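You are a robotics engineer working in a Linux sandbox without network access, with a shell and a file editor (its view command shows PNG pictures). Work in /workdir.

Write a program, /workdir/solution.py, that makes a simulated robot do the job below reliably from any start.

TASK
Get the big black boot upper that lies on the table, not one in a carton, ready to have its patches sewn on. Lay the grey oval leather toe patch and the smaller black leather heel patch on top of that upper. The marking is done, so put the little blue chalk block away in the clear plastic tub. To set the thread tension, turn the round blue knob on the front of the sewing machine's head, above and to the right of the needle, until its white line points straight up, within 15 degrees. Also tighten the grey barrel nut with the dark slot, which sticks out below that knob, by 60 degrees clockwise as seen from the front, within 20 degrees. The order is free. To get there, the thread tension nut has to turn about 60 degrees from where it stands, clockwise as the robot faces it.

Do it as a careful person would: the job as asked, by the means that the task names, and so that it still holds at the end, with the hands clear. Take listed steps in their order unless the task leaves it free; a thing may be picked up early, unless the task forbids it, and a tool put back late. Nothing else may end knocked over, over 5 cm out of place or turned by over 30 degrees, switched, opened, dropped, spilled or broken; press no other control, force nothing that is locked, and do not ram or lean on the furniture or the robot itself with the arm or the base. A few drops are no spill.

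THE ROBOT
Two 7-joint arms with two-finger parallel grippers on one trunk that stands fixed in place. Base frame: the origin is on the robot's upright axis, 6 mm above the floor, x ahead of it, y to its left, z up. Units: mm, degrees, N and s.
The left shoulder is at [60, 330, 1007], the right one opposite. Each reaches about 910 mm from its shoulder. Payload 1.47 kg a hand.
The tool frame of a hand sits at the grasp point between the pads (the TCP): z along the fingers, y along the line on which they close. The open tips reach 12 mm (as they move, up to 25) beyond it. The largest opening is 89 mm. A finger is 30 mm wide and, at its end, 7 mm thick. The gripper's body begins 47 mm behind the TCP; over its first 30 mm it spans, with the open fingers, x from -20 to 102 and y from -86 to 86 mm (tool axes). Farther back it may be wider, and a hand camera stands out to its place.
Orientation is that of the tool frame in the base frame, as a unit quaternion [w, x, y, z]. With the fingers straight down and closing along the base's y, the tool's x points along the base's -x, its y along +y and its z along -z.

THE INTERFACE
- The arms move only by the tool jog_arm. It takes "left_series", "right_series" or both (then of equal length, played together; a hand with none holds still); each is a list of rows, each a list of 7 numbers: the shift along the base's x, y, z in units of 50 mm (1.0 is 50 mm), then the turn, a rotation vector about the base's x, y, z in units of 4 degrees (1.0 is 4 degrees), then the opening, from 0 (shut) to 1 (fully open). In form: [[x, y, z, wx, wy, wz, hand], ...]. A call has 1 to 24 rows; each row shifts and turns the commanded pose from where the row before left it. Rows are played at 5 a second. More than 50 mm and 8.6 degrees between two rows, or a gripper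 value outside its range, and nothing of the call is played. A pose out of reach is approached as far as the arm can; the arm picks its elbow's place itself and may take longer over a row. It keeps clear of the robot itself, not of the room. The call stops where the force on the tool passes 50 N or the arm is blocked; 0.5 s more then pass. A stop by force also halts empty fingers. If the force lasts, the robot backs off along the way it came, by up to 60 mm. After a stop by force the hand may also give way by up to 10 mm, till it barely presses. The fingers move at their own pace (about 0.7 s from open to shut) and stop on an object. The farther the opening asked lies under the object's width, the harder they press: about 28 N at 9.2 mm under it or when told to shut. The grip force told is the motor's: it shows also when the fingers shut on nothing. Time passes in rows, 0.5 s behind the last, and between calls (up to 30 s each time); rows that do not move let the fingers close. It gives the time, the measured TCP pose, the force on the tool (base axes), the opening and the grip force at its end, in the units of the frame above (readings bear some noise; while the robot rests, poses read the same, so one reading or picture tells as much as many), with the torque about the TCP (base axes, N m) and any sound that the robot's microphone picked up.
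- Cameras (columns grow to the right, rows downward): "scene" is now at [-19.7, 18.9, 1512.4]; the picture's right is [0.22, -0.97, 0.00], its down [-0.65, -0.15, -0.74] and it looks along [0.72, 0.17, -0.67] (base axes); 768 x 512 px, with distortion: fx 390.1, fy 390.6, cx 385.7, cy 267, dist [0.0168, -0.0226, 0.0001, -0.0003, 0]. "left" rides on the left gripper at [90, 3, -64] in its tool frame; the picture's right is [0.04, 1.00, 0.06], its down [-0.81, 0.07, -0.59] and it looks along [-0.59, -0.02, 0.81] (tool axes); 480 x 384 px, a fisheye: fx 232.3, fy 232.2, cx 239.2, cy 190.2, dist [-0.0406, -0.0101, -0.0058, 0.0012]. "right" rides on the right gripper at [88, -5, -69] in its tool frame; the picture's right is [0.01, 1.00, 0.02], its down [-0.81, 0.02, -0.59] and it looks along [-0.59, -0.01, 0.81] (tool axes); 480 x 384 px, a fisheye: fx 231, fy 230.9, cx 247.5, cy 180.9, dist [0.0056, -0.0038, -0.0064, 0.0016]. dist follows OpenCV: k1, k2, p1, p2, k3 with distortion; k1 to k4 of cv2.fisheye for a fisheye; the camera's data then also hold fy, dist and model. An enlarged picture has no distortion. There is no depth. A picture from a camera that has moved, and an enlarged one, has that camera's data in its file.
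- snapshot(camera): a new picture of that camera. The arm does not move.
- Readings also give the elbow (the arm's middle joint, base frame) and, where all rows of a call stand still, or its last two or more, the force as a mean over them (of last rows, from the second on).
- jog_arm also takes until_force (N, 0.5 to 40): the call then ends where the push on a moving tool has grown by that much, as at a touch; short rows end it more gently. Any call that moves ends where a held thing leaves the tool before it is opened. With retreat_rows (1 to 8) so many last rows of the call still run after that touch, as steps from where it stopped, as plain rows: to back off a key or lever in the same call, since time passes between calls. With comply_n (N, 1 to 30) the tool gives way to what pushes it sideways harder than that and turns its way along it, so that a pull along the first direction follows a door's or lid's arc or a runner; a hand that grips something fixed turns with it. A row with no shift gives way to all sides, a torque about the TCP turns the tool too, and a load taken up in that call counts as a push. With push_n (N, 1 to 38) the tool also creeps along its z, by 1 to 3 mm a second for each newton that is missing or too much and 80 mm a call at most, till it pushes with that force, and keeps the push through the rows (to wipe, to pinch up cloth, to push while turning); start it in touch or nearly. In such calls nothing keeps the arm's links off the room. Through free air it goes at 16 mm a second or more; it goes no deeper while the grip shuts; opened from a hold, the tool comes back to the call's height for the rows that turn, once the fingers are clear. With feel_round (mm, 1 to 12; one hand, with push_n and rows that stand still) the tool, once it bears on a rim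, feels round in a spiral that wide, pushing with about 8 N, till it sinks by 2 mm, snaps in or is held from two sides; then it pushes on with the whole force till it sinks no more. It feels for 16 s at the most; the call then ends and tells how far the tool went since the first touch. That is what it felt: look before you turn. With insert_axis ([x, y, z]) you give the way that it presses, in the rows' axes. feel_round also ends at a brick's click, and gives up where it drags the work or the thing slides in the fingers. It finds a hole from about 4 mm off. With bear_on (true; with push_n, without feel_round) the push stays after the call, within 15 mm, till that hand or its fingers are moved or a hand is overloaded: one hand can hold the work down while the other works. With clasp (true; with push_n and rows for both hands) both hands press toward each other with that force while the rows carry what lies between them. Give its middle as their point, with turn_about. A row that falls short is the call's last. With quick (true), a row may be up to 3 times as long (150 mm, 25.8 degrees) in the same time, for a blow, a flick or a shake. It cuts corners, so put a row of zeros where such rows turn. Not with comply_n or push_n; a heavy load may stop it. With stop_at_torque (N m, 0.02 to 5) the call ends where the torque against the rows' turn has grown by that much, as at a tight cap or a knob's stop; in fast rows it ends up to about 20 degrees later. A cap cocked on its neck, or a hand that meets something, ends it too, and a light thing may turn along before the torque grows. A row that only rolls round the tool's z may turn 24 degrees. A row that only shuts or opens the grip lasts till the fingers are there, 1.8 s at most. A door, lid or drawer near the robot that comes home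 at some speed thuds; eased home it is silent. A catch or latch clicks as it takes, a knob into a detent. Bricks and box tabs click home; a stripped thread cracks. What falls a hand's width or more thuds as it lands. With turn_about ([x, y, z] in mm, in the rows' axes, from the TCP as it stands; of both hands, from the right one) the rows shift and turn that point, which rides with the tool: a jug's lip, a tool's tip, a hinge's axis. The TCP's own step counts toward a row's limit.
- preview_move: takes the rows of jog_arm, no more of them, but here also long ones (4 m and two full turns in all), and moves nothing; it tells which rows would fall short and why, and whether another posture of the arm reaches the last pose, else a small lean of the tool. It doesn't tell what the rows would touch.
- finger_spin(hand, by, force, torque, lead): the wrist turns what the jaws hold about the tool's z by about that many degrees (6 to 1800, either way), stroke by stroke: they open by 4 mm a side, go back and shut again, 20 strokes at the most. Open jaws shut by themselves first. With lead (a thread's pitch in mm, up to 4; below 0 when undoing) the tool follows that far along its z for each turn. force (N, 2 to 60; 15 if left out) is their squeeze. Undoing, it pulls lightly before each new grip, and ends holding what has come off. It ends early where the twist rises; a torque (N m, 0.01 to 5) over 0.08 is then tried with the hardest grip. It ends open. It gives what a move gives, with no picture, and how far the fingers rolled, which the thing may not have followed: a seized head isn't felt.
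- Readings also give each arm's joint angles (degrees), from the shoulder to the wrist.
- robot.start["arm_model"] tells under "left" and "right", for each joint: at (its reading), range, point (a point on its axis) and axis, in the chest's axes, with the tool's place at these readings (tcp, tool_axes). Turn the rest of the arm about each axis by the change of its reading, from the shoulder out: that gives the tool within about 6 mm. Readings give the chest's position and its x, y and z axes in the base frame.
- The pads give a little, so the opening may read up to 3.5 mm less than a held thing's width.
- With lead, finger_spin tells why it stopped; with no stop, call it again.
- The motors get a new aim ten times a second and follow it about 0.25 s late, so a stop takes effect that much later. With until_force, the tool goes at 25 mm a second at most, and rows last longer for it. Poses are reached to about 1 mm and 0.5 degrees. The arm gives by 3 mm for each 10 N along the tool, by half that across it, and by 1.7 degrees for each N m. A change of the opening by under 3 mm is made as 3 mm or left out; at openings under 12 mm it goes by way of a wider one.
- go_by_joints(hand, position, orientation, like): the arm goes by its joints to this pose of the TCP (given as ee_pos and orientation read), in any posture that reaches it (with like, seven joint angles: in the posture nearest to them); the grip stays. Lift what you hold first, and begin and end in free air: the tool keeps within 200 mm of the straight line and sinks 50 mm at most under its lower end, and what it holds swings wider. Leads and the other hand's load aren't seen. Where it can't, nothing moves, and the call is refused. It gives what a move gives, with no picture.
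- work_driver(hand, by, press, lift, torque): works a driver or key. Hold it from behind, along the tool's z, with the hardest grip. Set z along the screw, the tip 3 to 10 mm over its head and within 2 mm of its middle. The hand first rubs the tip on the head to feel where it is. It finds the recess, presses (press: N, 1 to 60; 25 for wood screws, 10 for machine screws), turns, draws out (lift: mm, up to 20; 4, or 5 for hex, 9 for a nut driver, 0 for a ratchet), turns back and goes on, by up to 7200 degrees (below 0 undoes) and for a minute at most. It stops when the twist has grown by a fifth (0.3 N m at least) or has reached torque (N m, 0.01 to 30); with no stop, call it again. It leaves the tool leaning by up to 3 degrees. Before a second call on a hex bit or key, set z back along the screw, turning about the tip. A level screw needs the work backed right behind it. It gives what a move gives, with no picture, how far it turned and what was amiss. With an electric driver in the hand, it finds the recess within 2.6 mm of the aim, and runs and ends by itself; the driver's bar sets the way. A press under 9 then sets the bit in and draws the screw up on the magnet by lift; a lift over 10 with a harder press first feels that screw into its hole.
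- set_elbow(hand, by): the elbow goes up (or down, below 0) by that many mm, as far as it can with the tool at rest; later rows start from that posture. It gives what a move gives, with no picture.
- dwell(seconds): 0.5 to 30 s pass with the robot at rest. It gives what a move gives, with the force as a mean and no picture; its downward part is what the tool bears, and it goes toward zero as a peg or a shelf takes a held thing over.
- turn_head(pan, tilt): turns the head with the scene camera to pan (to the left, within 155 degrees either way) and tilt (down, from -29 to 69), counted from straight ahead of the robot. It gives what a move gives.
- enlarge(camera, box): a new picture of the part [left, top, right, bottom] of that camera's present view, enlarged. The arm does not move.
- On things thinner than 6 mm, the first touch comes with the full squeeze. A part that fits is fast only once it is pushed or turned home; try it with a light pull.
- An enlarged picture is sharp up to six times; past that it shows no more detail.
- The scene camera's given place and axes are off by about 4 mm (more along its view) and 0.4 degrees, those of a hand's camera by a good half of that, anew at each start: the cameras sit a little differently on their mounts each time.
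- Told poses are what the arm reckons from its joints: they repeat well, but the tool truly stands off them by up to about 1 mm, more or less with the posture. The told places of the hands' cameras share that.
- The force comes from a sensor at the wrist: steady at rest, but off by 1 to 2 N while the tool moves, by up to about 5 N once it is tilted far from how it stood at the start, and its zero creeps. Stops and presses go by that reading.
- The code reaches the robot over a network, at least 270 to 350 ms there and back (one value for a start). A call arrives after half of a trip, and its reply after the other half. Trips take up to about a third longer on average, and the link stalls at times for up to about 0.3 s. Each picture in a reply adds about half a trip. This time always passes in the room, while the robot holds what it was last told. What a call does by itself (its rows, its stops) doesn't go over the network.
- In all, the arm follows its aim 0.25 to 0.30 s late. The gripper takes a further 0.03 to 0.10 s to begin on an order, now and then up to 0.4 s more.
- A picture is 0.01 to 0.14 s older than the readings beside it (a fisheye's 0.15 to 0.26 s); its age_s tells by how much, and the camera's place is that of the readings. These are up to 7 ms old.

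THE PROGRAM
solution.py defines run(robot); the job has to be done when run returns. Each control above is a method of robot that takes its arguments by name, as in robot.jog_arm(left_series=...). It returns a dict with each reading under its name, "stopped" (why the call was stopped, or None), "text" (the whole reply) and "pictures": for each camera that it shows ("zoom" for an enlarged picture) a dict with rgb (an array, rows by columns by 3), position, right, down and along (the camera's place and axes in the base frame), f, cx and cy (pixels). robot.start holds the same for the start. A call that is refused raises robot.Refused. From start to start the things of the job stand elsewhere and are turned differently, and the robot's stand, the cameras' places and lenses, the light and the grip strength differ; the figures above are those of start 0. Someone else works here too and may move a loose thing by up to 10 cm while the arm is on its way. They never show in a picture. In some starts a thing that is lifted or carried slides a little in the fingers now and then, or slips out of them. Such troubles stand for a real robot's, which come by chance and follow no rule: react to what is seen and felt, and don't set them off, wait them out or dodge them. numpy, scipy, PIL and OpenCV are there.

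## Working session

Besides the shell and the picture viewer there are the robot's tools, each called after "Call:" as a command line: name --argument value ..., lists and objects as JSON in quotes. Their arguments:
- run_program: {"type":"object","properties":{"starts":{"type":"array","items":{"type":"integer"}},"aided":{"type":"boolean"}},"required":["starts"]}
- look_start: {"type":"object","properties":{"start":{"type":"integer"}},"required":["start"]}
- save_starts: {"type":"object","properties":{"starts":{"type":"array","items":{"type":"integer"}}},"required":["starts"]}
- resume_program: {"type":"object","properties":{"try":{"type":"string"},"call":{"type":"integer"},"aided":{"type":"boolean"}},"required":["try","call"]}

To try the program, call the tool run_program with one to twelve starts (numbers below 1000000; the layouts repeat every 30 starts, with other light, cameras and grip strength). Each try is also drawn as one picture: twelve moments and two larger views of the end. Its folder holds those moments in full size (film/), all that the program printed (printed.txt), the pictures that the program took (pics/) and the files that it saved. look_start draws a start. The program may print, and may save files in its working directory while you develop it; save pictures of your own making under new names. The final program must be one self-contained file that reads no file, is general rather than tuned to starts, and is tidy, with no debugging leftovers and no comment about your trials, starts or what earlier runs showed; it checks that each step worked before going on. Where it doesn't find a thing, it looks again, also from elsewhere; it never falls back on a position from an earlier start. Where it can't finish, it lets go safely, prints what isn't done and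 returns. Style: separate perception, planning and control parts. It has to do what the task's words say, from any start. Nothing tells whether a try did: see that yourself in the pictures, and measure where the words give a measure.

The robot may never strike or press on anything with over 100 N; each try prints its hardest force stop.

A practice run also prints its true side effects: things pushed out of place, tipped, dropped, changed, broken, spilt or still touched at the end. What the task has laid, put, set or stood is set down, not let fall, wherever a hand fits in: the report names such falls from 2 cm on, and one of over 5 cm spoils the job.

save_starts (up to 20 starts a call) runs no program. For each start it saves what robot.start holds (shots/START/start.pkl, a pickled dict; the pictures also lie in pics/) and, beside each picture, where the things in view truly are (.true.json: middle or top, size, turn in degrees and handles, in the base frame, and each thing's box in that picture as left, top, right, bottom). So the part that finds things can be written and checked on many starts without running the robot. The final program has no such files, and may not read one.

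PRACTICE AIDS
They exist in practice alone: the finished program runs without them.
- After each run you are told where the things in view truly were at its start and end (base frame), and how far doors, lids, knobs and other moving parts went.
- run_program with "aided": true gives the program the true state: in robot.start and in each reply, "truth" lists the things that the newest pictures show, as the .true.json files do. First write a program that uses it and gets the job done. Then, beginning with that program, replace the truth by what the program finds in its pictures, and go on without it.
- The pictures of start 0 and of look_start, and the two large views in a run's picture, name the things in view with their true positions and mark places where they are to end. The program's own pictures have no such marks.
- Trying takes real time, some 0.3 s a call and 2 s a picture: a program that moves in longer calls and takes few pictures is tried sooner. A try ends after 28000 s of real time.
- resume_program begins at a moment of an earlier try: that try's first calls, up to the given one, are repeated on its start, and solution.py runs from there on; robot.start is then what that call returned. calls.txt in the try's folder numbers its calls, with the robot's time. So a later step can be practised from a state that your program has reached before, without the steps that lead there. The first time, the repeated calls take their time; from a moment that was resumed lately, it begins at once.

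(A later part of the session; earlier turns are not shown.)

View /workdir/pics/m0.png

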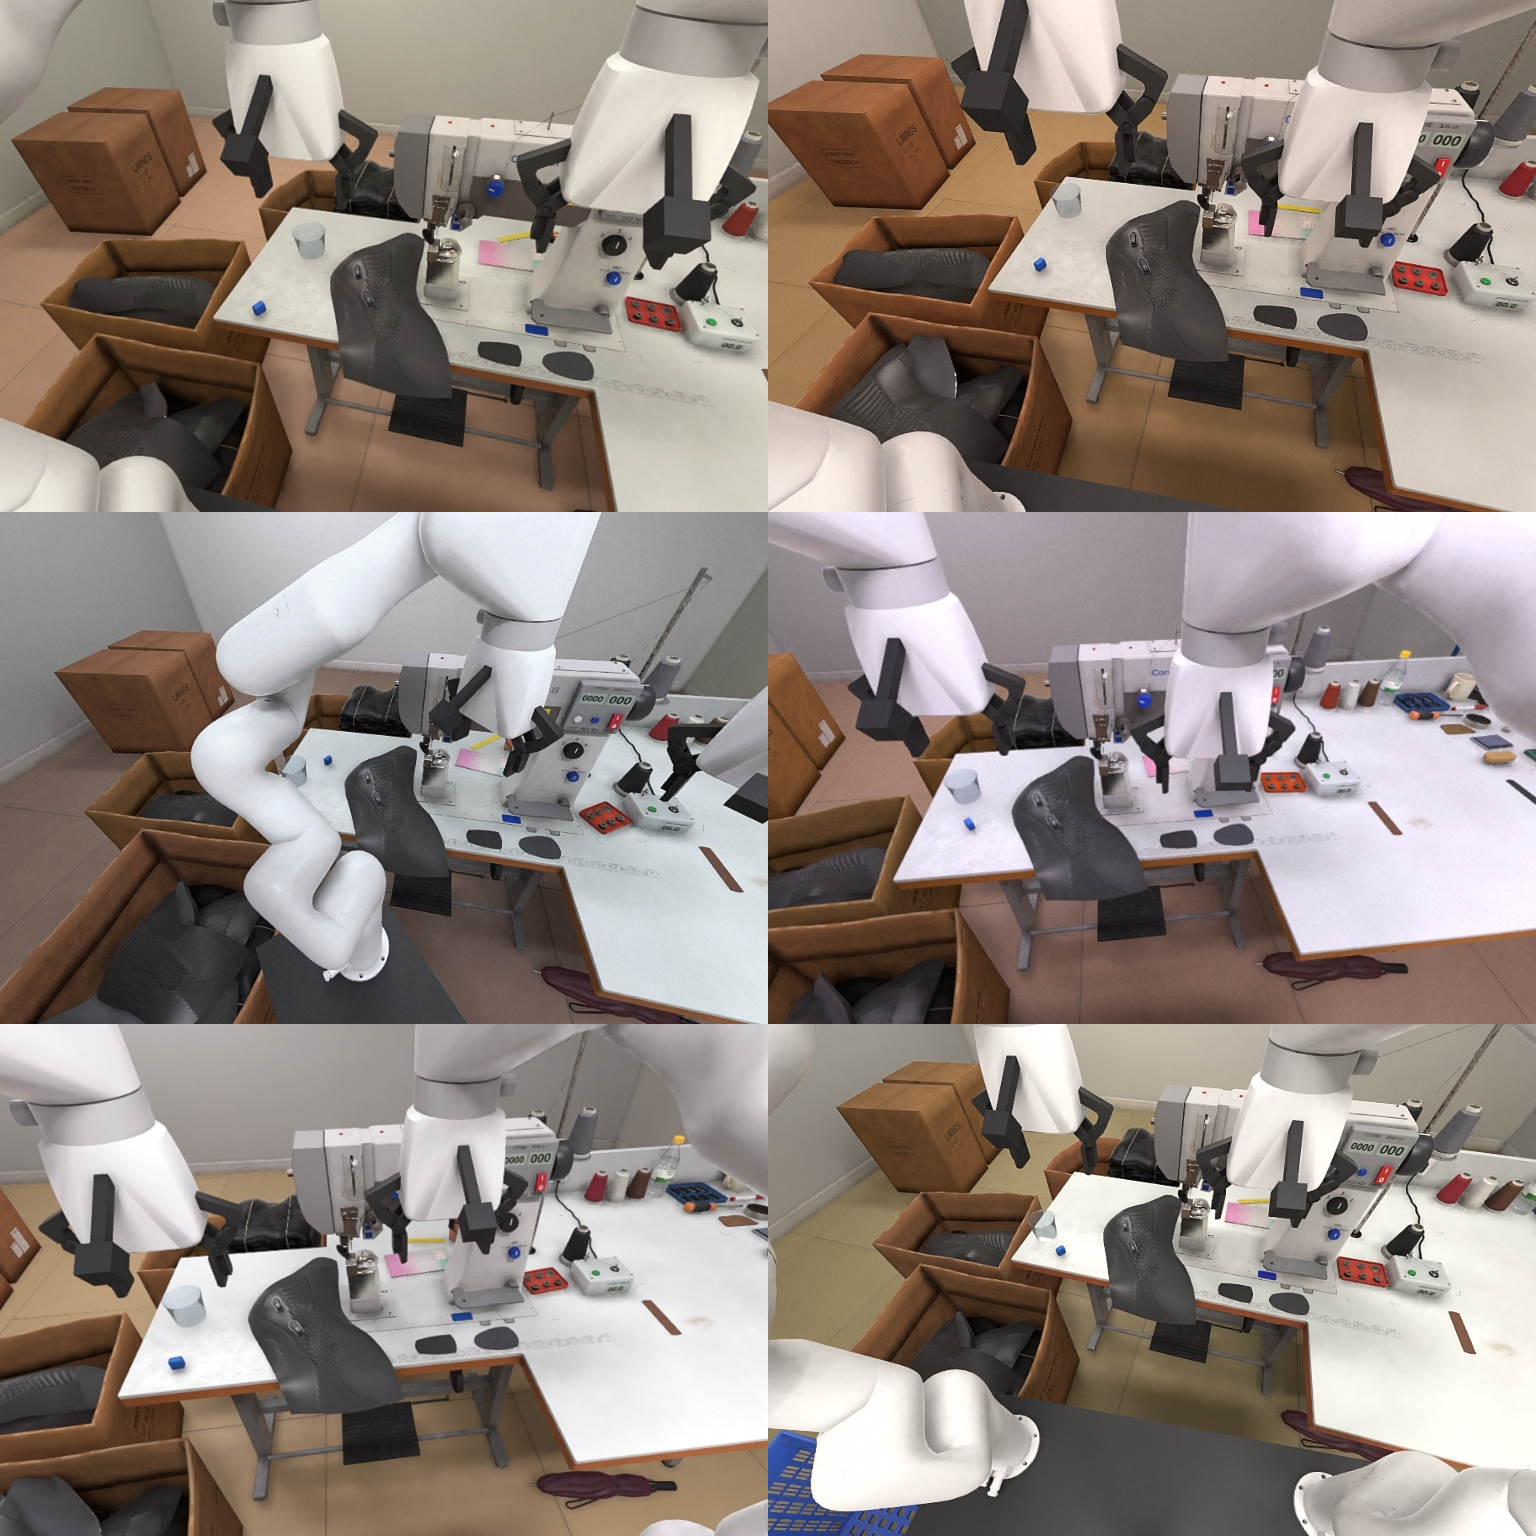

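```bash
cd /workdir && cat > summ.py <<'E'
import json,pickle,numpy as np,sys
np.set_printoptions(precision=0,suppress=True,linewidth=200)
for s in range(20):
    T={}
    for c in ['scene','left','right']:
        for t in json.load(open(f'shots/{s}/pics/000_{c}.true.json'))['things']: T[t['name']]=t
    d=pickle.load(open(f'shots/{s}/start.pkl','rb'))
    u=np.array(T['boot upper at the machine']['own_corners'])
    a=np.array(T['black heel patch']['centre'])-np.array(T['grey toe patch']['centre'])
    v=u[2]-u[1]; yaw=np.arctan2(v[1],v[0])-np.arctan2(139,486)+0.01
    R=np.array([[np.cos(yaw),-np.sin(yaw),0],[np.sin(yaw),np.cos(yaw),0],[0,0,1]])
    k=T.get('blue pre-tension knob')
    o=np.array(k['pivot']) if k else None
    f=lambda n,key='centre': (R.T@(np.array(T[n][key])-o)) if n in T else None
    print(s,'yaw %.1f'%np.degrees(yaw),'knob',o,k['now'],'nut',f('thread tension nut','pivot'),T['thread tension nut']['now'],'toe',f('grey toe patch'),'heel',f('black heel patch'),'up',f('boot upper at the machine'),'chalk',f('blue chalk holder'),T['blue chalk holder']['size'],T['blue chalk holder']['tilt'],'tub',f('clear tub'), 'robot',R.T@(-o))
names=set()
for s in range(20):
    for c in ['scene','left','right']:
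        for t in json.load(open(f'shots/{s}/pics/000_{c}.true.json'))['things']: names.add(t['name'])
print(names)
E
python3 summ.py
```

```text
0 yaw 0.6 knob [ 677.  -39. 1122.] -70.0 nut [  2.  47. -71.] 0.0 toe [-104. -227. -367.] heel [-104.  -77. -367.] up [  18.  214. -350.] chalk [-109.  518. -353.] [30.0, 18.0, 30.0] 0 tub [ 148.  475. -328.] robot [ -677.    46. -1122.]
1 yaw -1.3 knob [ 668.  -55. 1134.] -70.0 nut [  3.  47. -72.] 0.0 toe [-104. -227. -367.] heel [-103.  -77. -367.] up [  19.  213. -350.] chalk [ -60.  526. -354.] [28.0, 17.0, 28.0] 0 tub [ 183.  542. -331.] robot [ -669.    40. -1134.]
2 yaw 46.1 knob [ 513.  493. 1136.] -70.0 nut [  3.  46. -72.] 0.0 toe [-104. -228. -367.] heel [-104.  -78. -367.] up [  19.  213. -350.] chalk [ 146.  473. -354.] [29.0, 18.0, 29.0] 0 tub [  35.  557. -329.] robot [ -711.    28. -1136.]
3 yaw 4.5 knob [ 717.  -10. 1126.] -70.0 nut [  3.  46. -71.] 0.0 toe [-104. -227. -367.] heel [-104.  -78. -367.] up [  18.  213. -350.] chalk [   2.  483. -354.] [28.0, 17.0, 28.0] 0 tub [ 133.  524. -330.] robot [ -714.    66. -1126.]
4 yaw -2.1 knob [ 737. -147. 1135.] -70.0 nut [  3.  46. -72.] 0.0 toe [-104. -228. -367.] heel [-103.  -78. -367.] up [  19.  214. -350.] chalk [ -86.  518. -354.] [28.0, 17.0, 28.0] 0 tub [  78.  529. -330.] robot [ -742.   120. -1135.]
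5 yaw -4.9 knob [ 659.  -82. 1134.] -70.0 nut [  2.  46. -71.] 0.0 toe [-105. -228. -367.] heel [-104.  -78. -367.] up [  18.  213. -350.] chalk [ -88.  478. -354.] [28.0, 17.0, 28.0] 0 tub [ -19.  565. -331.] robot [ -664.    25. -1134.]
6 yaw 3.9 knob [ 679.   21. 1122.] -70.0 nut [  2.  46. -71.] 0.0 toe [-104. -228. -367.] heel [-104.  -78. -367.] up [  19.  213. -350.] chalk [ -11.  564. -353.] [29.0, 18.0, 29.0] 0 tub [ 173.  467. -329.] robot [ -679.    25. -1122.]
7 yaw -2.1 knob [ 650.  -44. 1126.] -70.0 nut [  2.  47. -71.] 0.0 toe [-104. -227. -367.] heel [-103.  -77. -367.] up [  18.  214. -350.] chalk [ -74.  522. -353.] [29.0, 17.0, 29.0] 0 tub [ 194.  559. -329.] robot [ -651.    20. -1126.]
8 yaw 1.8 knob [ 673.  -75. 1137.] -70.0 nut [  3.  46. -72.] 0.0 toe [-104. -228. -367.] heel [-103.  -78. -367.] up [  19.  213. -350.] chalk [  83.  565. -354.] [30.0, 18.0, 30.0] 0 tub [ 175.  460. -329.] robot [ -670.    96. -1137.]
9 yaw 2.4 knob [ 675.  -90. 1134.] -70.0 nut [  3.  47. -71.] 0.0 toe [-104. -228. -367.] heel [-103.  -78. -367.] up [  19.  213. -350.] chalk [  36.  454. -354.] [29.0, 17.0, 29.0] 0 tub [ 196.  475. -330.] robot [ -671.   118. -1134.]
10 yaw 3.2 knob [ 575. -205. 1120.] -70.0 nut [  3.  47. -71.] 0.0 toe [-104. -228. -367.] heel [-103.  -77. -367.] up [  18.  213. -350.] chalk [ 105.  499. -353.] [30.0, 18.0, 30.0] 0 tub [ 320.  561. -328.] robot [ -563.   237. -1120.]
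11 yaw 0.1 knob [ 662.  -94. 1122.] -70.0 nut [  2.  47. -72.] 0.0 toe [-105. -228. -367.] heel [-104.  -78. -367.] up [  18.  214. -350.] chalk [  40.  588. -353.] [30.0, 18.0, 30.0] 0 tub [ 182.  531. -328.] robot [ -662.    96. -1122.]
12 yaw -6.1 knob [ 659. -162. 1133.] -70.0 nut [  3.  47. -72.] 0.0 toe [-104. -228. -367.] heel [-103.  -78. -367.] up [  19.  213. -350.] chalk [  87.  439. -354.] [29.0, 17.0, 29.0] 0 tub [ -25.  539. -330.] robot [ -672.    92. -1133.]
13 yaw 3.8 knob [ 634.   17. 1124.] -70.0 nut [  2.  46. -72.] 0.0 toe [-104. -229. -367.] heel [-104.  -78. -367.] up [  18.  213. -350.] chalk [  67.  424. -354.] [28.0, 17.0, 28.0] 0 tub [ 188.  499. -330.] robot [ -634.    25. -1124.]
14 yaw 5.0 knob [ 602.  -15. 1127.] -70.0 nut [  3.  46. -72.] 0.0 toe [-103. -228. -367.] heel [-103.  -78. -367.] up [  19.  213. -350.] chalk [ -12.  427. -354.] [28.0, 17.0, 28.0] 0 tub [ 233.  512. -330.] robot [ -598.    68. -1127.]
15 yaw 52.1 knob [ 451.  534. 1118.] -70.0 nut [  2.  46. -71.] 0.0 toe [-104. -228. -367.] heel [-104.  -78. -367.] up [  18.  213. -350.] chalk [ -83.  435. -354.] [28.0, 17.0, 28.0] 0 tub [ 243.  554. -330.] robot [ -698.    28. -1118.]
16 yaw -0.6 knob [ 683.  -70. 1119.] -70.0 nut [  3.  46. -71.] 0.0 toe [-105. -228. -367.] heel [-104.  -78. -367.] up [  18.  213. -350.] chalk [  41.  492. -353.] [29.0, 18.0, 29.0] 0 tub [ 127.  548. -329.] robot [ -684.    63. -1119.]
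17 yaw 6.4 knob [ 688.    8. 1122.] -70.0 nut [  3.  47. -71.] 0.0 toe [-104. -228. -367.] heel [-103.  -78. -367.] up [  19.  213. -350.] chalk [  87.  514. -353.] [29.0, 17.0, 29.0] 0 tub [ -22.  505. -329.] robot [ -685.    68. -1122.]
18 yaw 1.4 knob [ 602.  -62. 1138.] -70.0 nut [  2.  46. -72.] 0.0 toe [-104. -228. -367.] heel [-104.  -78. -367.] up [  18.  213. -350.] chalk [ -34.  472. -354.] [29.0, 18.0, 29.0] 0 tub [ 227.  449. -329.] robot [ -600.    77. -1138.]
19 yaw 0.5 knob [ 618.  -55. 1121.] -70.0 nut [  2.  47. -71.] 0.0 toe [-104. -227. -367.] heel [-104.  -77. -367.] up [  19.  214. -350.] chalk [ 221.  424. -353.] [28.0, 17.0, 28.0] 0 tub [ 180.  586. -330.] robot [ -618.    60. -1121.]
{'half-stitch key', 'needle lamp key', 'handwheel', 'clear tub', 'roller foot', 'counter reset key', 'grey toe patch', 'needle bar', 'large stitch key', 'power switch', 'blue pre-tension knob', 'black heel patch', 'blue chalk holder', 'presser bar', 'foot lifter lever', 'back-tack key', 'thread tension nut', 'stitch length dial', 'boot upper at the machine', 'thread take-up'}
```

Call:
look_start --start 2

```text
clock: 0.0
left_ee_pos: [267.9, 285.6, 1246.0]
left_orientation: [0.001, 0.0, 1.0, 0.0]
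left_ft_force: [0.0, 0.0, 0.0]
left_wrist_torque: [0.0, 0.0, 0.0]
left_grip_width: 88.8
left_grip_force: 0.1
left_joint angles: [58.9, -42.5, -18.4, 100.3, -14.3, 119.9, -142.2]
left_elbow: [-8.8, 476.2, 1257.0]
right_ee_pos: [387.0, 57.4, 1245.7]
right_orientation: [0.001, 0.001, 1.0, 0.002]
right_ft_force: [0.0, 0.0, 0.0]
right_wrist_torque: [0.0, 0.0, 0.0]
right_grip_width: 88.8
right_grip_force: 0.0
right_joint angles: [43.0, 29.8, 19.4, 26.9, -11.5, 124.0, -126.4]
right_elbow: [186.1, -189.0, 1237.1]
chest position: [-0.1, 0.2, 1007.0]
chest axes: [[1.0, -0.0003, 0.0], [0.0003, 1.0, 0.0], [0.0, 0.0, 1.0]]
head pan, tilt: [56.0, 39.9]
pictures: runs/002_start2/pics/000_scene.png, runs/002_start2/pics/000_right.png, runs/002_start2/pics/000_left.png
```

```bash
mkdir -p /workdir/dev && cd /workdir && cat > dev/lib.py <<'E'
import numpy as np, cv2, time
from scipy.spatial.transform import Rotation as Rot

def quat_R(q):
    return Rot.from_quat([q[1], q[2], q[3], q[0]]).as_matrix()
def R_quat(R):
    x, y, z, w = Rot.from_matrix(R).as_quat()
    return [float(w), float(x), float(y), float(z)]
def rot(axis, deg):
    a = np.asarray(axis, float)
    return Rot.from_rotvec(a / np.linalg.norm(a) * np.radians(deg)).as_matrix()
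X, Y, Z = np.eye(3)
DOWN = np.diag([-1., 1., -1.])

class Bot:
    def __init__(s, robot):
        s.r = robot; s.last = robot.start; s.truth = {}
        s.open = {h: robot.start[h + '_grip_width'] / 89 for h in ('left', 'right')}
        s.note(robot.start)
    def note(s, rep):
        if 'left_ee_pos' in rep: s.last = rep
        t = rep.get('truth')
        if t:
            for th in (t['things'] if isinstance(t, dict) else t): s.truth[th['name']] = th
        return rep
    def pose(s, h):
        return np.array(s.last[h + '_ee_pos']), quat_R(s.last[h + '_orientation'])
    def rows(s, h, p=None, R=None, w=None, step=45., turn=8.):
        p0, R0 = s.pose(h)
        d = np.zeros(3) if p is None else np.asarray(p) - p0
        rv = np.zeros(3) if R is None else np.degrees(Rot.from_matrix(R @ R0.T).as_rotvec())
        if w is not None: s.open[h] = float(np.clip(w / 89., 0, 1))
        n = int(max(1, np.ceil(np.linalg.norm(d) / step), np.ceil(np.linalg.norm(rv) / turn)))
        return [[*map(float, d / n / 50), *map(float, rv / n / 4), min(1., s.open[h])]] * n
    def move(s, h, p=None, R=None, w=None, step=45., turn=8., **kw):
        rows = s.rows(h, p, R, w, step, turn)
        for i in range(0, len(rows), 24):
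            rep = s.note(s.r.jog_arm(**{h + '_series': rows[i:i + 24]}, **kw))
            if rep['stopped']: break
        s.say(h, rep, p)
        return rep
    def say(s, h, rep, p=None):
        print('t=%.1f' % rep['clock'], h, 'aim', None if p is None else np.round(p, 1), 'at', rep[h + '_ee_pos'], 'F', rep[h + '_ft_force'], 'T', rep[h+'_wrist_torque'], 'w', rep[h + '_grip_width'], rep[h + '_grip_force'], 'q', rep[h + '_joint angles'], 'stop', rep['stopped'])
    def snap(s, c):
        return s.note(s.r.snapshot(camera=c))['pictures'][c]
    def zoom(s, c, box):
        return s.note(s.r.enlarge(camera=c, box=[int(b) for b in box]))['pictures']['zoom']

def project(pic, P):
    P = np.atleast_2d(np.asarray(P, float)) - pic['position']
    x, y, z = P @ np.asarray(pic['right']), P @ np.asarray(pic['down']), P @ np.asarray(pic['along'])
    m = pic.get('model'); d = pic.get('dist')
    if m == 'fisheye':
        r = np.hypot(x, y) + 1e-9; t = np.arctan2(r, z)
        td = t * (1 + d[0] * t**2 + d[1] * t**4 + d[2] * t**6 + d[3] * t**8)
        a, b = x / r * td, y / r * td
    else:
        a, b = x / z, y / z
        if d is not None:
            r2 = a * a + b * b; k = 1 + d[0] * r2 + d[1] * r2**2 + d[4] * r2**3
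            a, b = a * k + 2 * d[2] * a * b + d[3] * (r2 + 2 * a * a), b * k + d[2] * (r2 + 2 * b * b) + 2 * d[3] * a * b
    return np.stack([pic['cx'] + pic['f'] * a, pic['cy'] + pic.get('fy', pic['f']) * b], -1)

def box_at(pic, P, w):
    u, v = project(pic, P)[0]; H, W = pic['rgb'].shape[:2]; h = w * H / W
    u = np.clip(u, w / 2, W - w / 2); v = np.clip(v, h / 2, H - h / 2)
    return [u - w / 2, v - h / 2, u + w / 2, v + h / 2]
E
cat > dev/e1.py <<'E'
def run(robot):
    b = Bot(robot)
    print(robot.start.get('truth'))
    T = dict(b.truth)
    rep = b.move('left', [150, 620, 1250])
    print(rep.keys(), rep.get('pictures', {}).keys()); print(rep['text'])
    b.move('right', [200, -560, 1250])
    rep = b.note(robot.turn_head(pan=10, tilt=42)); print(rep['text'], rep.get('pictures', {}).keys())
    pic = b.snap('scene')
    for n, w in [('blue pre-tension knob', 128), ('thread tension nut', 128), ('black heel patch', 200), ('grey toe patch', 128), ('boot upper at the machine', 300), ('clear tub', 128), ('blue chalk holder', 128)]:
        z = b.zoom('scene', box_at(pic, T[n]['centre'], w))
        print({k: (v if k != 'rgb' else v.shape) for k, v in z.items()})
E
cat > dev/mk.sh <<'E'
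#!/bin/bash
cd /workdir; cat dev/lib.py dev/$1.py > solution.py
E
chmod +x dev/mk.sh; dev/mk.sh e1
```

```text
(no output)
```

Call:
run_program --starts '[0]' --aided true

```text
start 0: the program ran to its end; ended at 13 s after 11 calls; force stops 0; side effects: none; picture: runs/003_start0/film.png
truly, at the start (base frame, mm): grey toe patch middle [575.0, -267.0, 755.0], its own corners [[546.0, -313.0, 755.0], [612.0, -307.0, 755.0], [593.0, -223.0, 755.0], [548.0, -227.0, 755.0]], 100% lying open; boot upper at the machine middle [693.0, 175.0, 772.0], its own corners [[461.0, 227.0, 700.0], [459.0, -24.0, 714.0], [945.0, 115.0, 759.0], [821.0, 320.0, 755.0]], 93% lying open; black heel patch middle [574.0, -117.0, 755.0], its own corners [[544.0, -161.0, 755.0], [604.0, -161.0, 755.0], [595.0, -74.0, 755.0], [552.0, -74.0, 755.0]], 100% lying open; blue chalk holder middle [563.0, 478.0, 769.0], turned 151.0 degrees; clear tub middle [820.0, 437.0, 794.0], turned -152.0 degrees; blue pre-tension knob middle [665.0, -39.0, 1122.0], turned to -70.0 degrees (shut -90.0, open 90.0); thread tension nut middle [666.0, 8.0, 1051.0], turned to 0.0 degrees (shut -90.0, open 90.0); counter reset key middle [672.0, -260.0, 1114.0], slid to -0.0 (shut 0.0, open 2.0)
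truly, at the end (base frame, mm): grey toe patch middle [575.0, -267.0, 755.0], its own corners [[546.0, -313.0, 755.0], [612.0, -307.0, 755.0], [593.0, -223.0, 755.0], [548.0, -227.0, 755.0]], 100% lying open; boot upper at the machine middle [693.0, 175.0, 772.0], its own corners [[461.0, 227.0, 700.0], [459.0, -24.0, 714.0], [945.0, 115.0, 759.0], [821.0, 320.0, 755.0]], 93% lying open; black heel patch middle [574.0, -117.0, 755.0], its own corners [[544.0, -161.0, 755.0], [604.0, -161.0, 755.0], [595.0, -74.0, 755.0], [552.0, -74.0, 755.0]], 100% lying open; blue chalk holder middle [563.0, 478.0, 769.0], turned 151.0 degrees; clear tub middle [820.0, 437.0, 794.0], turned -152.0 degrees; blue pre-tension knob middle [665.0, -39.0, 1122.0], turned to -70.0 degrees (shut -90.0, open 90.0); thread tension nut middle [666.0, 8.0, 1051.0], turned to 0.0 degrees (shut -90.0, open 90.0)
truly, parts that move: blue pre-tension knob turns from -90 (shut) to 90 (open) degrees: -70 at the start, -70 to -70 on the way, -70 at the end; thread tension nut turns from -90 (shut) to 90 (open) degrees: 0 at the start, 0 to 0 on the way, 0 at the end; counter reset key slides from 0 (shut) to 2 (open) mm: -0 at the start, -0 to -0 on the way, -0 at the end
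entation: [-0.001, 0.003, 1.0, 0.0]
left_ft_force: [-0.4, -0.7, -0.3]
left_wrist_torque: [0.11, -0.07, -0.01]
left_grip_width: 88.9
left_grip_force: 0.0
left_joint angles: [66.9, -67.3, -20.5, 79.9, -54.6, 156.7, -173.9]
left_elbow: [-22.0, 568.1, 1166.1]
right_ee_pos: [199.7, -559.5, 1250.0]
right_orientation: [0.0, -0.001, 1.0, 0.0]
right_ft_force: [0.1, 0.1, 0.0]
right_wrist_torque: [-0.01, 0.0, 0.0]
right_grip_width: 88.9
right_grip_force: 0.1
right_joint angles: [71.2, -66.0, -22.2, 85.1, -46.1, 151.3, -160.6]
right_elbow: [-1.0, -570.9, 1169.9]
chest position: [0.1, -0.1, 1007.1]
chest axes: [[1.0, 0.0, 0.0], [0.0, 1.0, 0.0], [0.0, 0.0, 1.0]]
head pan, tilt: [10.1, 42.1] dict_keys([])
{'position': array([ -18.9,   14.8, 1512.4]), 'right': array([ 0.1748, -0.9846,  0.    ]), 'down': array([-0.6599, -0.1172, -0.7422]), 'along': array([ 0.7307,  0.1297, -0.6702]), 'f': 2327.5, 'cx': -147.9, 'cy': 737.9, 'age_s': 0.035, 'rgb': (512, 768, 3)}
{'position': array([ -18.9,   14.8, 1512.4]), 'right': array([ 0.1748, -0.9846,  0.    ]), 'down': array([-0.6599, -0.1172, -0.7422]), 'along': array([ 0.7307,  0.1297, -0.6702]), 'f': 2327.5, 'cx': 24.6, 'cy': 571.3, 'age_s': 0.026, 'rgb': (512, 768, 3)}
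{'position': array([ -18.9,   14.8, 1512.4]), 'right': array([ 0.1748, -0.9846,  0.    ]), 'down': array([-0.6599, -0.1172, -0.7422]), 'along': array([ 0.7307,  0.1297, -0.6702]), 'f': 1501.4, 'cx': 6.5, 'cy': -45.1, 'age_s': 0.042, 'rgb': (512, 768, 3)}
{'position': array([ -18.9,   14.8, 1512.4]), 'right': array([ 0.1748, -0.9846,  0.    ]), 'down': array([-0.6599, -0.1172, -0.7422]), 'along': array([ 0.7307,  0.1297, -0.6702]), 'f': 2347.1, 'cx': -602.2, 'cy': -268.7, 'age_s': 0.024, 'rgb': (512, 768, 3)}
{'position': array([ -18.9,   14.8, 1512.4]), 'right': array([ 0.1748, -0.9846,  0.    ]), 'down': array([-0.6599, -0.1172, -0.7422]), 'along': array([ 0.7307,  0.1297, -0.6702]), 'f': 1000.8, 'cx': 416.2, 'cy': 199.7, 'age_s': 0.019, 'rgb': (512, 768, 3)}
{'position': array([ -18.9,   14.8, 1512.4]), 'right': array([ 0.1748, -0.9846,  0.    ]), 'down': array([-0.6599, -0.1172, -0.7422]), 'along': array([ 0.7307,  0.1297, -0.6702]), 'f': 2347.1, 'cx': 934.3, 'cy': 403.2, 'age_s': 0.028, 'rgb': (512, 768, 3)}
{'position': array([ -18.9,   14.8, 1512.4]), 'right': array([ 0.1748, -0.9846,  0.    ]), 'down': array([-0.6599, -0.1172, -0.7422]), 'along': array([ 0.7307,  0.1297, -0.6702]), 'f': 2351.8, 'cx': 1235.5, 'cy': -11.5, 'age_s': 0.033, 'rgb': (512, 768, 3)}
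```

```bash
cd /workdir && ls -R runs/003_start0 && head -c 3000 runs/003_start0/printed.txt; cat runs/003_start0/calls.txt; cat > dev/mont.py <<'E'
import sys
from PIL import Image
out, cols = sys.argv[1], int(sys.argv[2]); fs = sys.argv[3:]
ims=[Image.open(f).convert('RGB') for f in fs]
w=max(i.width for i in ims); h=max(i.height for i in ims)
W=Image.new('RGB',(w*cols,h*((len(ims)+cols-1)//cols)))
for k,i in enumerate(ims): W.paste(i,(w*(k%cols),h*(k//cols)))
if W.width>1600: W=W.resize((1600,int(W.height*1600/W.width)),Image.LANCZOS)
W.save(out)
E
python3 dev/mont.py pics/m1.png 2 runs/003_start0/pics/*zoom.png runs/003_start0/pics/004_scene.png
```

```text
runs/003_start0:
calls.txt
film
film.png
pics
printed.txt
solution.py

runs/003_start0/film:
00_0s.png
01_0s.png
02_8s.png
03_8s.png
04_8s.png
05_8s.png
06_9s.png
07_9s.png
08_9s.png
09_9s.png
10_13s.png
11_13s.png

runs/003_start0/pics:
000_left.json
000_left.png
000_right.json
000_right.png
000_scene.json
000_scene.png
005_scene.json
005_scene.png
006_zoom.json
006_zoom.png
007_zoom.json
007_zoom.png
008_zoom.json
008_zoom.png
009_zoom.json
009_zoom.png
010_zoom.json
010_zoom.png
011_zoom.json
011_zoom.png
012_zoom.json
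012_zoom.png
[{'name': 'grey toe patch', 'centre': [575.0, -267.0, 755.0], 'corners': [[612.0, -307.0, 755.0], [588.0, -219.0, 755.0], [548.0, -227.0, 755.0], [546.0, -313.0, 755.0]], 'top_z': 755.0, 'own_corners': [[546.0, -313.0, 755.0], [612.0, -307.0, 755.0], [593.0, -223.0, 755.0], [548.0, -227.0, 755.0]], 'lies_open': 1.0}, {'name': 'boot upper at the machine', 'centre': [693.0, 175.0, 772.0], 'corners': [[945.0, 115.0, 759.0], [821.0, 320.0, 755.0], [461.0, 227.0, 700.0], [459.0, -24.0, 714.0]], 'top_z': 811.0, 'own_corners': [[461.0, 227.0, 700.0], [459.0, -24.0, 714.0], [945.0, 115.0, 759.0], [821.0, 320.0, 755.0]], 'lies_open': 0.93}, {'name': 'black heel patch', 'centre': [574.0, -117.0, 755.0], 'corners': [[604.0, -161.0, 755.0], [595.0, -74.0, 755.0], [552.0, -74.0, 755.0], [544.0, -161.0, 755.0]], 'top_z': 755.0, 'own_corners': [[544.0, -161.0, 755.0], [604.0, -161.0, 755.0], [595.0, -74.0, 755.0], [552.0, -74.0, 755.0]], 'lies_open': 1.0}, {'name': 'blue chalk holder', 'centre': [563.0, 478.0, 769.0], 'size': [30.0, 18.0, 30.0], 'yaw': 151.0, 'tilt': 0, 'foot_top_z': [754.0, 784.0]}, {'name': 'clear tub', 'centre': [820.0, 437.0, 794.0], 'size': [96.0, 94.0, 79.0], 'yaw': -152.0, 'tilt': 0, 'foot_top_z': [754.0, 833.0]}, {'name': 'blue pre-tension knob', 'centre': [665.0, -39.0, 1122.0], 'handles': [[664.0, -39.0, 1122.0]], 'moves': 'turns', 'axis': [1.0, 0.01, 0.0], 'pivot': [677.0, -39.0, 1122.0], 'now': -70.0, 'shut_open': [-90.0, 90.0]}, {'name': 'thread tension nut', 'centre': [666.0, 8.0, 1051.0], 'handles': [[659.0, 8.0, 1051.0]], 'moves': 'turns', 'axis': [1.0, 0.01, 0.0], 'pivot': [679.0, 8.0, 1051.0], 'now': 0.0, 'shut_open': [-90.0, 90.0]}, {'name': 'counter reset key', 'centre': [672.0, -260.0, 1114.0], 'moves': 'slides', 'axis': [1.0, 0.01, 0.0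], 'now': -0.0, 'shut_open': [0.0, 2.0]}]
t=3.7 left aim [ 150  620 1250] at [154.9, 611.8, 1251.0] F [-0.2, -0.3, 0.0] T [0.05, -0.03, -0.01] w 88.9 0.0 q [66.9, -67.2, -20.5, 79.9, -54.6, 156.7, -173.9] stop None
dict_keys(['stopped', 'text', 'clock', 'left_ee_pos', 'left_orientation', 'left_ft_force', 'left_wrist_torque', 'left_grip_width', 'left_grip_force', 'left_joint angles', 'left_elbow', 'left hand out of reach, approached as far as the arm can', 'right_ee_pos', 'right_orientation', 'right_ft_force', 'right_wrist_torque', 'right_grip_width', 'right_grip_force', 'right_joint angles', 'right_elbow', "left joints allow a turn about the tool's z of", 'chest position', 'chest axes', 'head pan, tilt', 'truth', 'pictures']) dict_keys([])
clock: 3.7
left_ee_pos: [154.9, 611.8, 1251.0]
left_orientation: [-0.001, 0.003, 1.0, 0.0]
left_ft_force: [-0.2, -0.3, 0.0]
left_wrist_torque: [0.05, -0.03, -0.01]
left_grip_width: 88.9
left_grip_force: 0.0
left_joint angles: [66.9, -67.2, -20.5, 79.9, -54.6, 156.7, -173.9]
left_elbow: [-22.0, 568.1, 1166.1]
left hand out of reach, approached as far as the arm can: row 11 (row 11: the arm would meet the robot's body; short by 8.0 mm and 0.0 degrees)
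right_e1 3.7 s jog_arm
2 7.5 s jog_arm
3 8.8 s turn_head
4 9.1 s snapshot
5 9.6 s enlarge
6 10.0 s enlarge
7 10.5 s enlarge
8 10.9 s enlarge
9 11.4 s enlarge
10 11.9 s enlarge
11 12.3 s enlargeTraceback (most recent call last):
  File "/workdir/dev/mont.py", line 4, in <module>
    ims=[Image.open(f).convert('RGB') for f in fs]
         ~~~~~~~~~~^^^
    fp = builtins.open(filename, "rb")
FileNotFoundError: [Errno 2] No such file or directory: 'runs/003_start0/pics/004_scene.png'
```

```bash
cd /workdir && python3 dev/mont.py pics/m1.png 2 runs/003_start0/pics/*zoom.png runs/003_start0/pics/005_scene.png; sed -n 20,32p runs/003_start0/printed.txt | cut -c1-300
```

```text
right_joint angles: [40.9, -12.7, 1.2, 74.4, 0.3, 118.2, -137.8]
right_elbow: [49.2, -338.0, 1304.0]
left joints allow a turn about the tool's z of: [0.0, -360.0]
chest position: [0.1, -0.1, 1007.1]
chest axes: [[1.0, 0.0, 0.0], [0.0, 1.0, 0.0], [0.0, 0.0, 1.0]]
head pan, tilt: [12.9, 42.1]
t=7.5 right aim [ 200 -560 1250] at [199.6, -559.5, 1250.0] F [0.0, 0.0, 0.0] T [-0.01, 0.0, 0.0] w 88.9 0.1 q [71.2, -66.0, -22.2, 85.1, -46.1, 151.3, -160.6] stop None
clock: 8.8
left_ee_pos: [154.8, 611.9, 1251.0]
left_orientation: [-0.001, 0.003, 1.0, 0.0]
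left_ft_force: [-0.4, -0.7, -0.3]
left_wrist_torque: [0.11, -0.07, -0.01]
left_grip_width: 88.9
```

View /workdir/pics/m1.png

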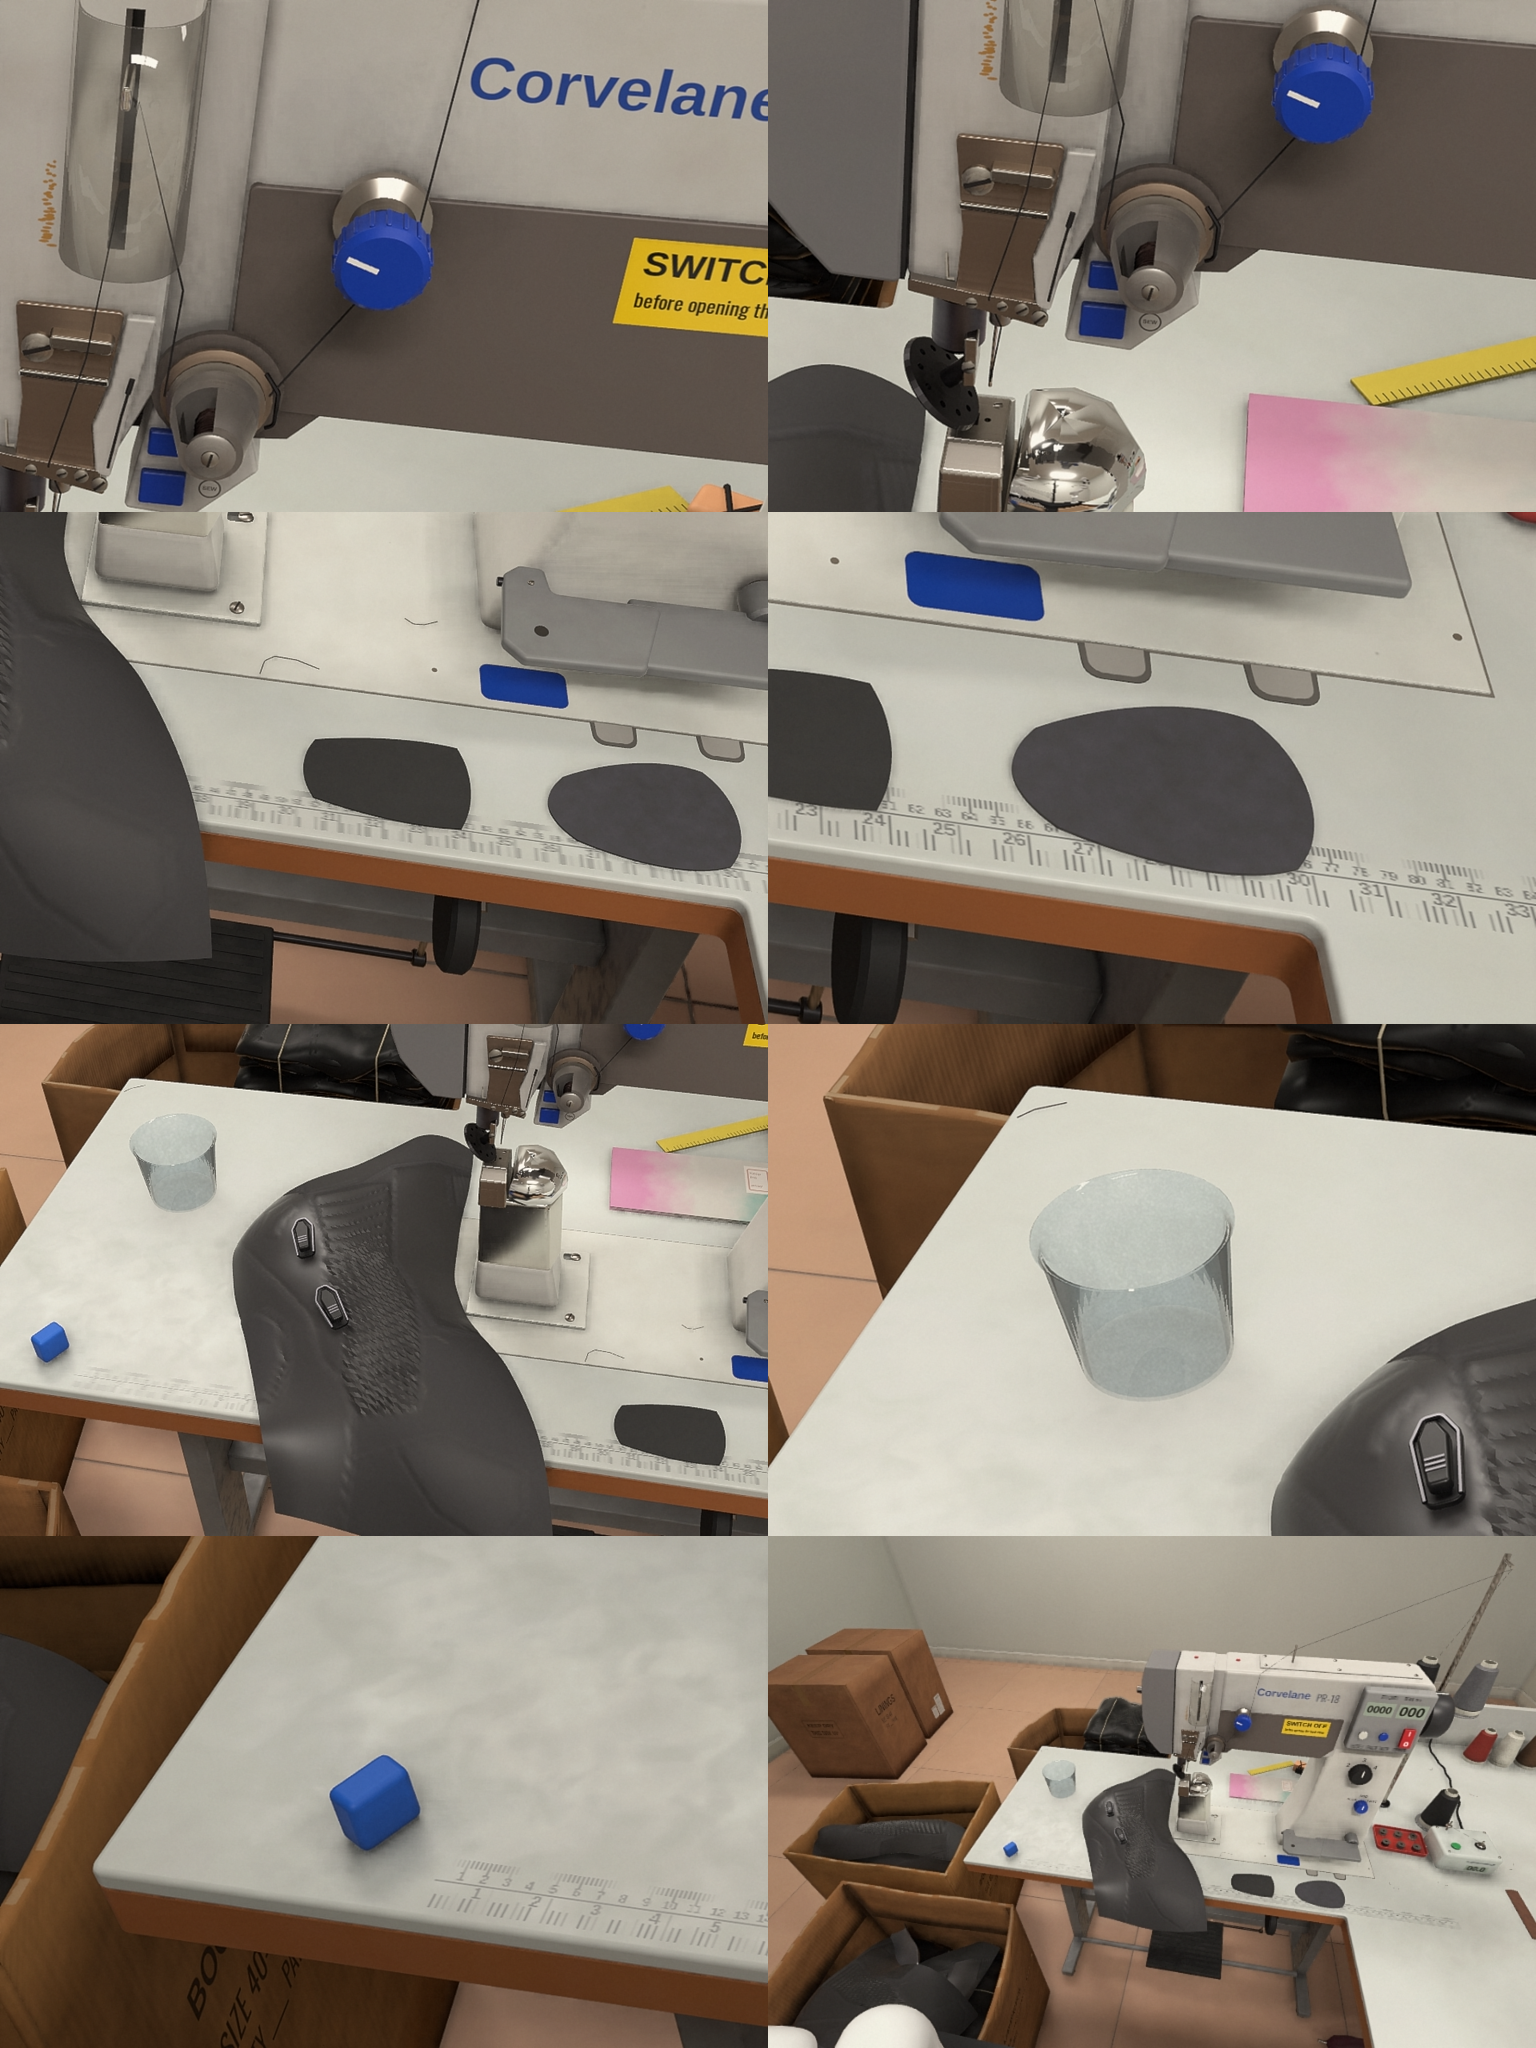

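View /workdir/runs/003_start0/film.png

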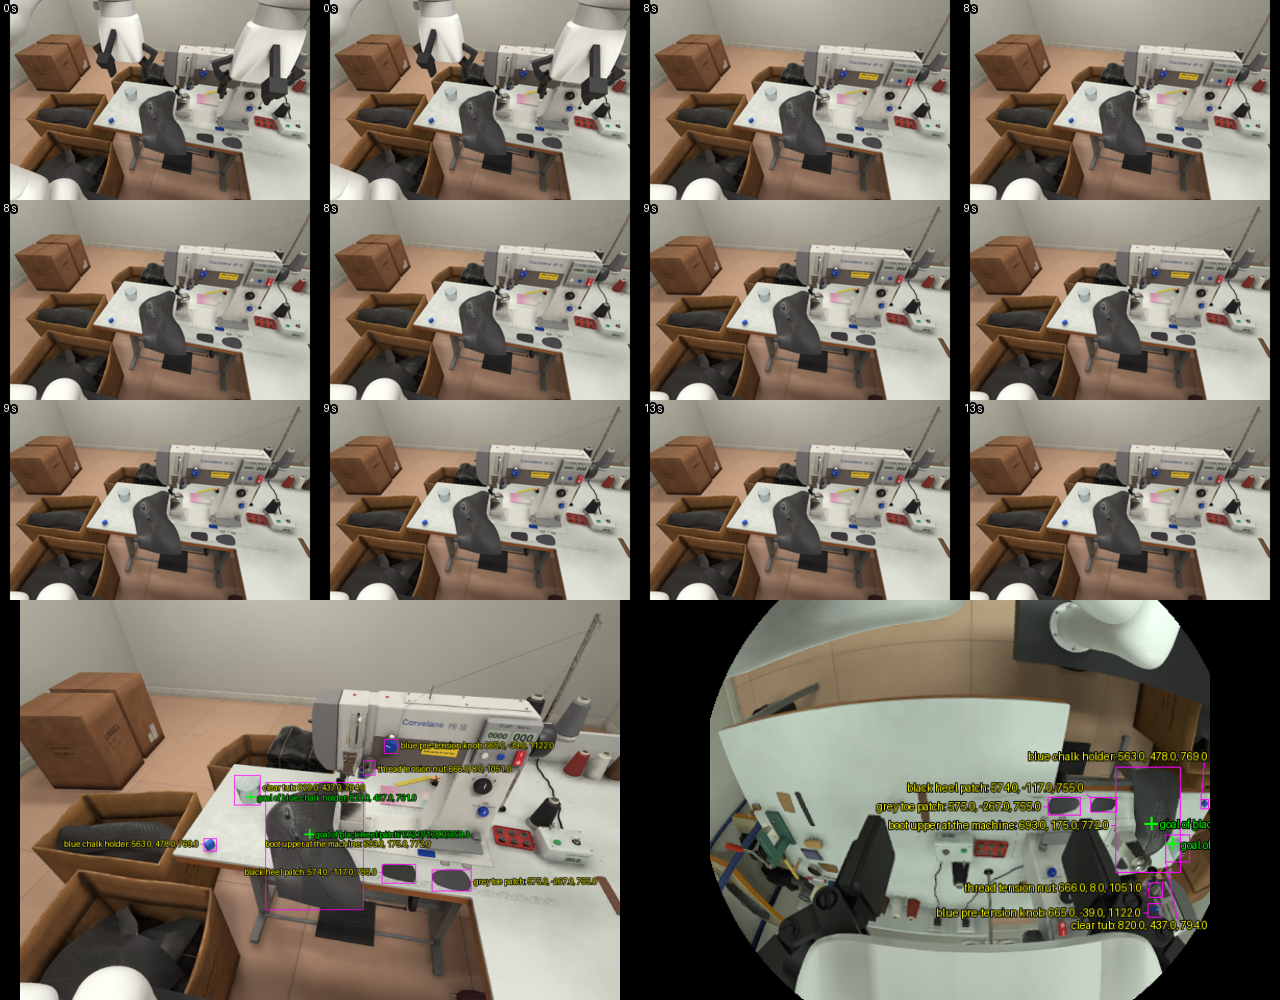

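```bash
cd /workdir && cat > dev/e2.py <<'E'
def run(robot):
    b = Bot(robot)
    T = dict(b.truth)
    b.move('left', [220, 560, 1250])
    c = np.array(T['black heel patch']['centre'])
    b.move('right', [450, c[1], 1000], DOWN, w=45)
    b.move('right', c + [0, 0, 45])
    pic = b.snap('right')
    b.move('right', c + [0, 0, 0], until_force=3, step=2)
    print(b.last['text'])
    b.snap('right')
    rows = [[0, 0, 0, 0, 0, 0, w / 89] for w in np.linspace(45, 0, 10)] + [[0] * 7] * 3
    rep = b.note(robot.jog_arm(right_series=rows, push_n=5)); print(rep['text'])
    b.open['right'] = 0
    b.snap('right'); print(b.truth['black heel patch'])
    b.move('right', b.pose('right')[0] + [0, 0, 80], step=15)
    b.snap('right'); print(b.truth['black heel patch'])
    pic = b.snap('scene')
    b.zoom('scene', box_at(pic, b.pose('right')[0], 150))
E
dev/mk.sh e2
```

```text
(no output)
```

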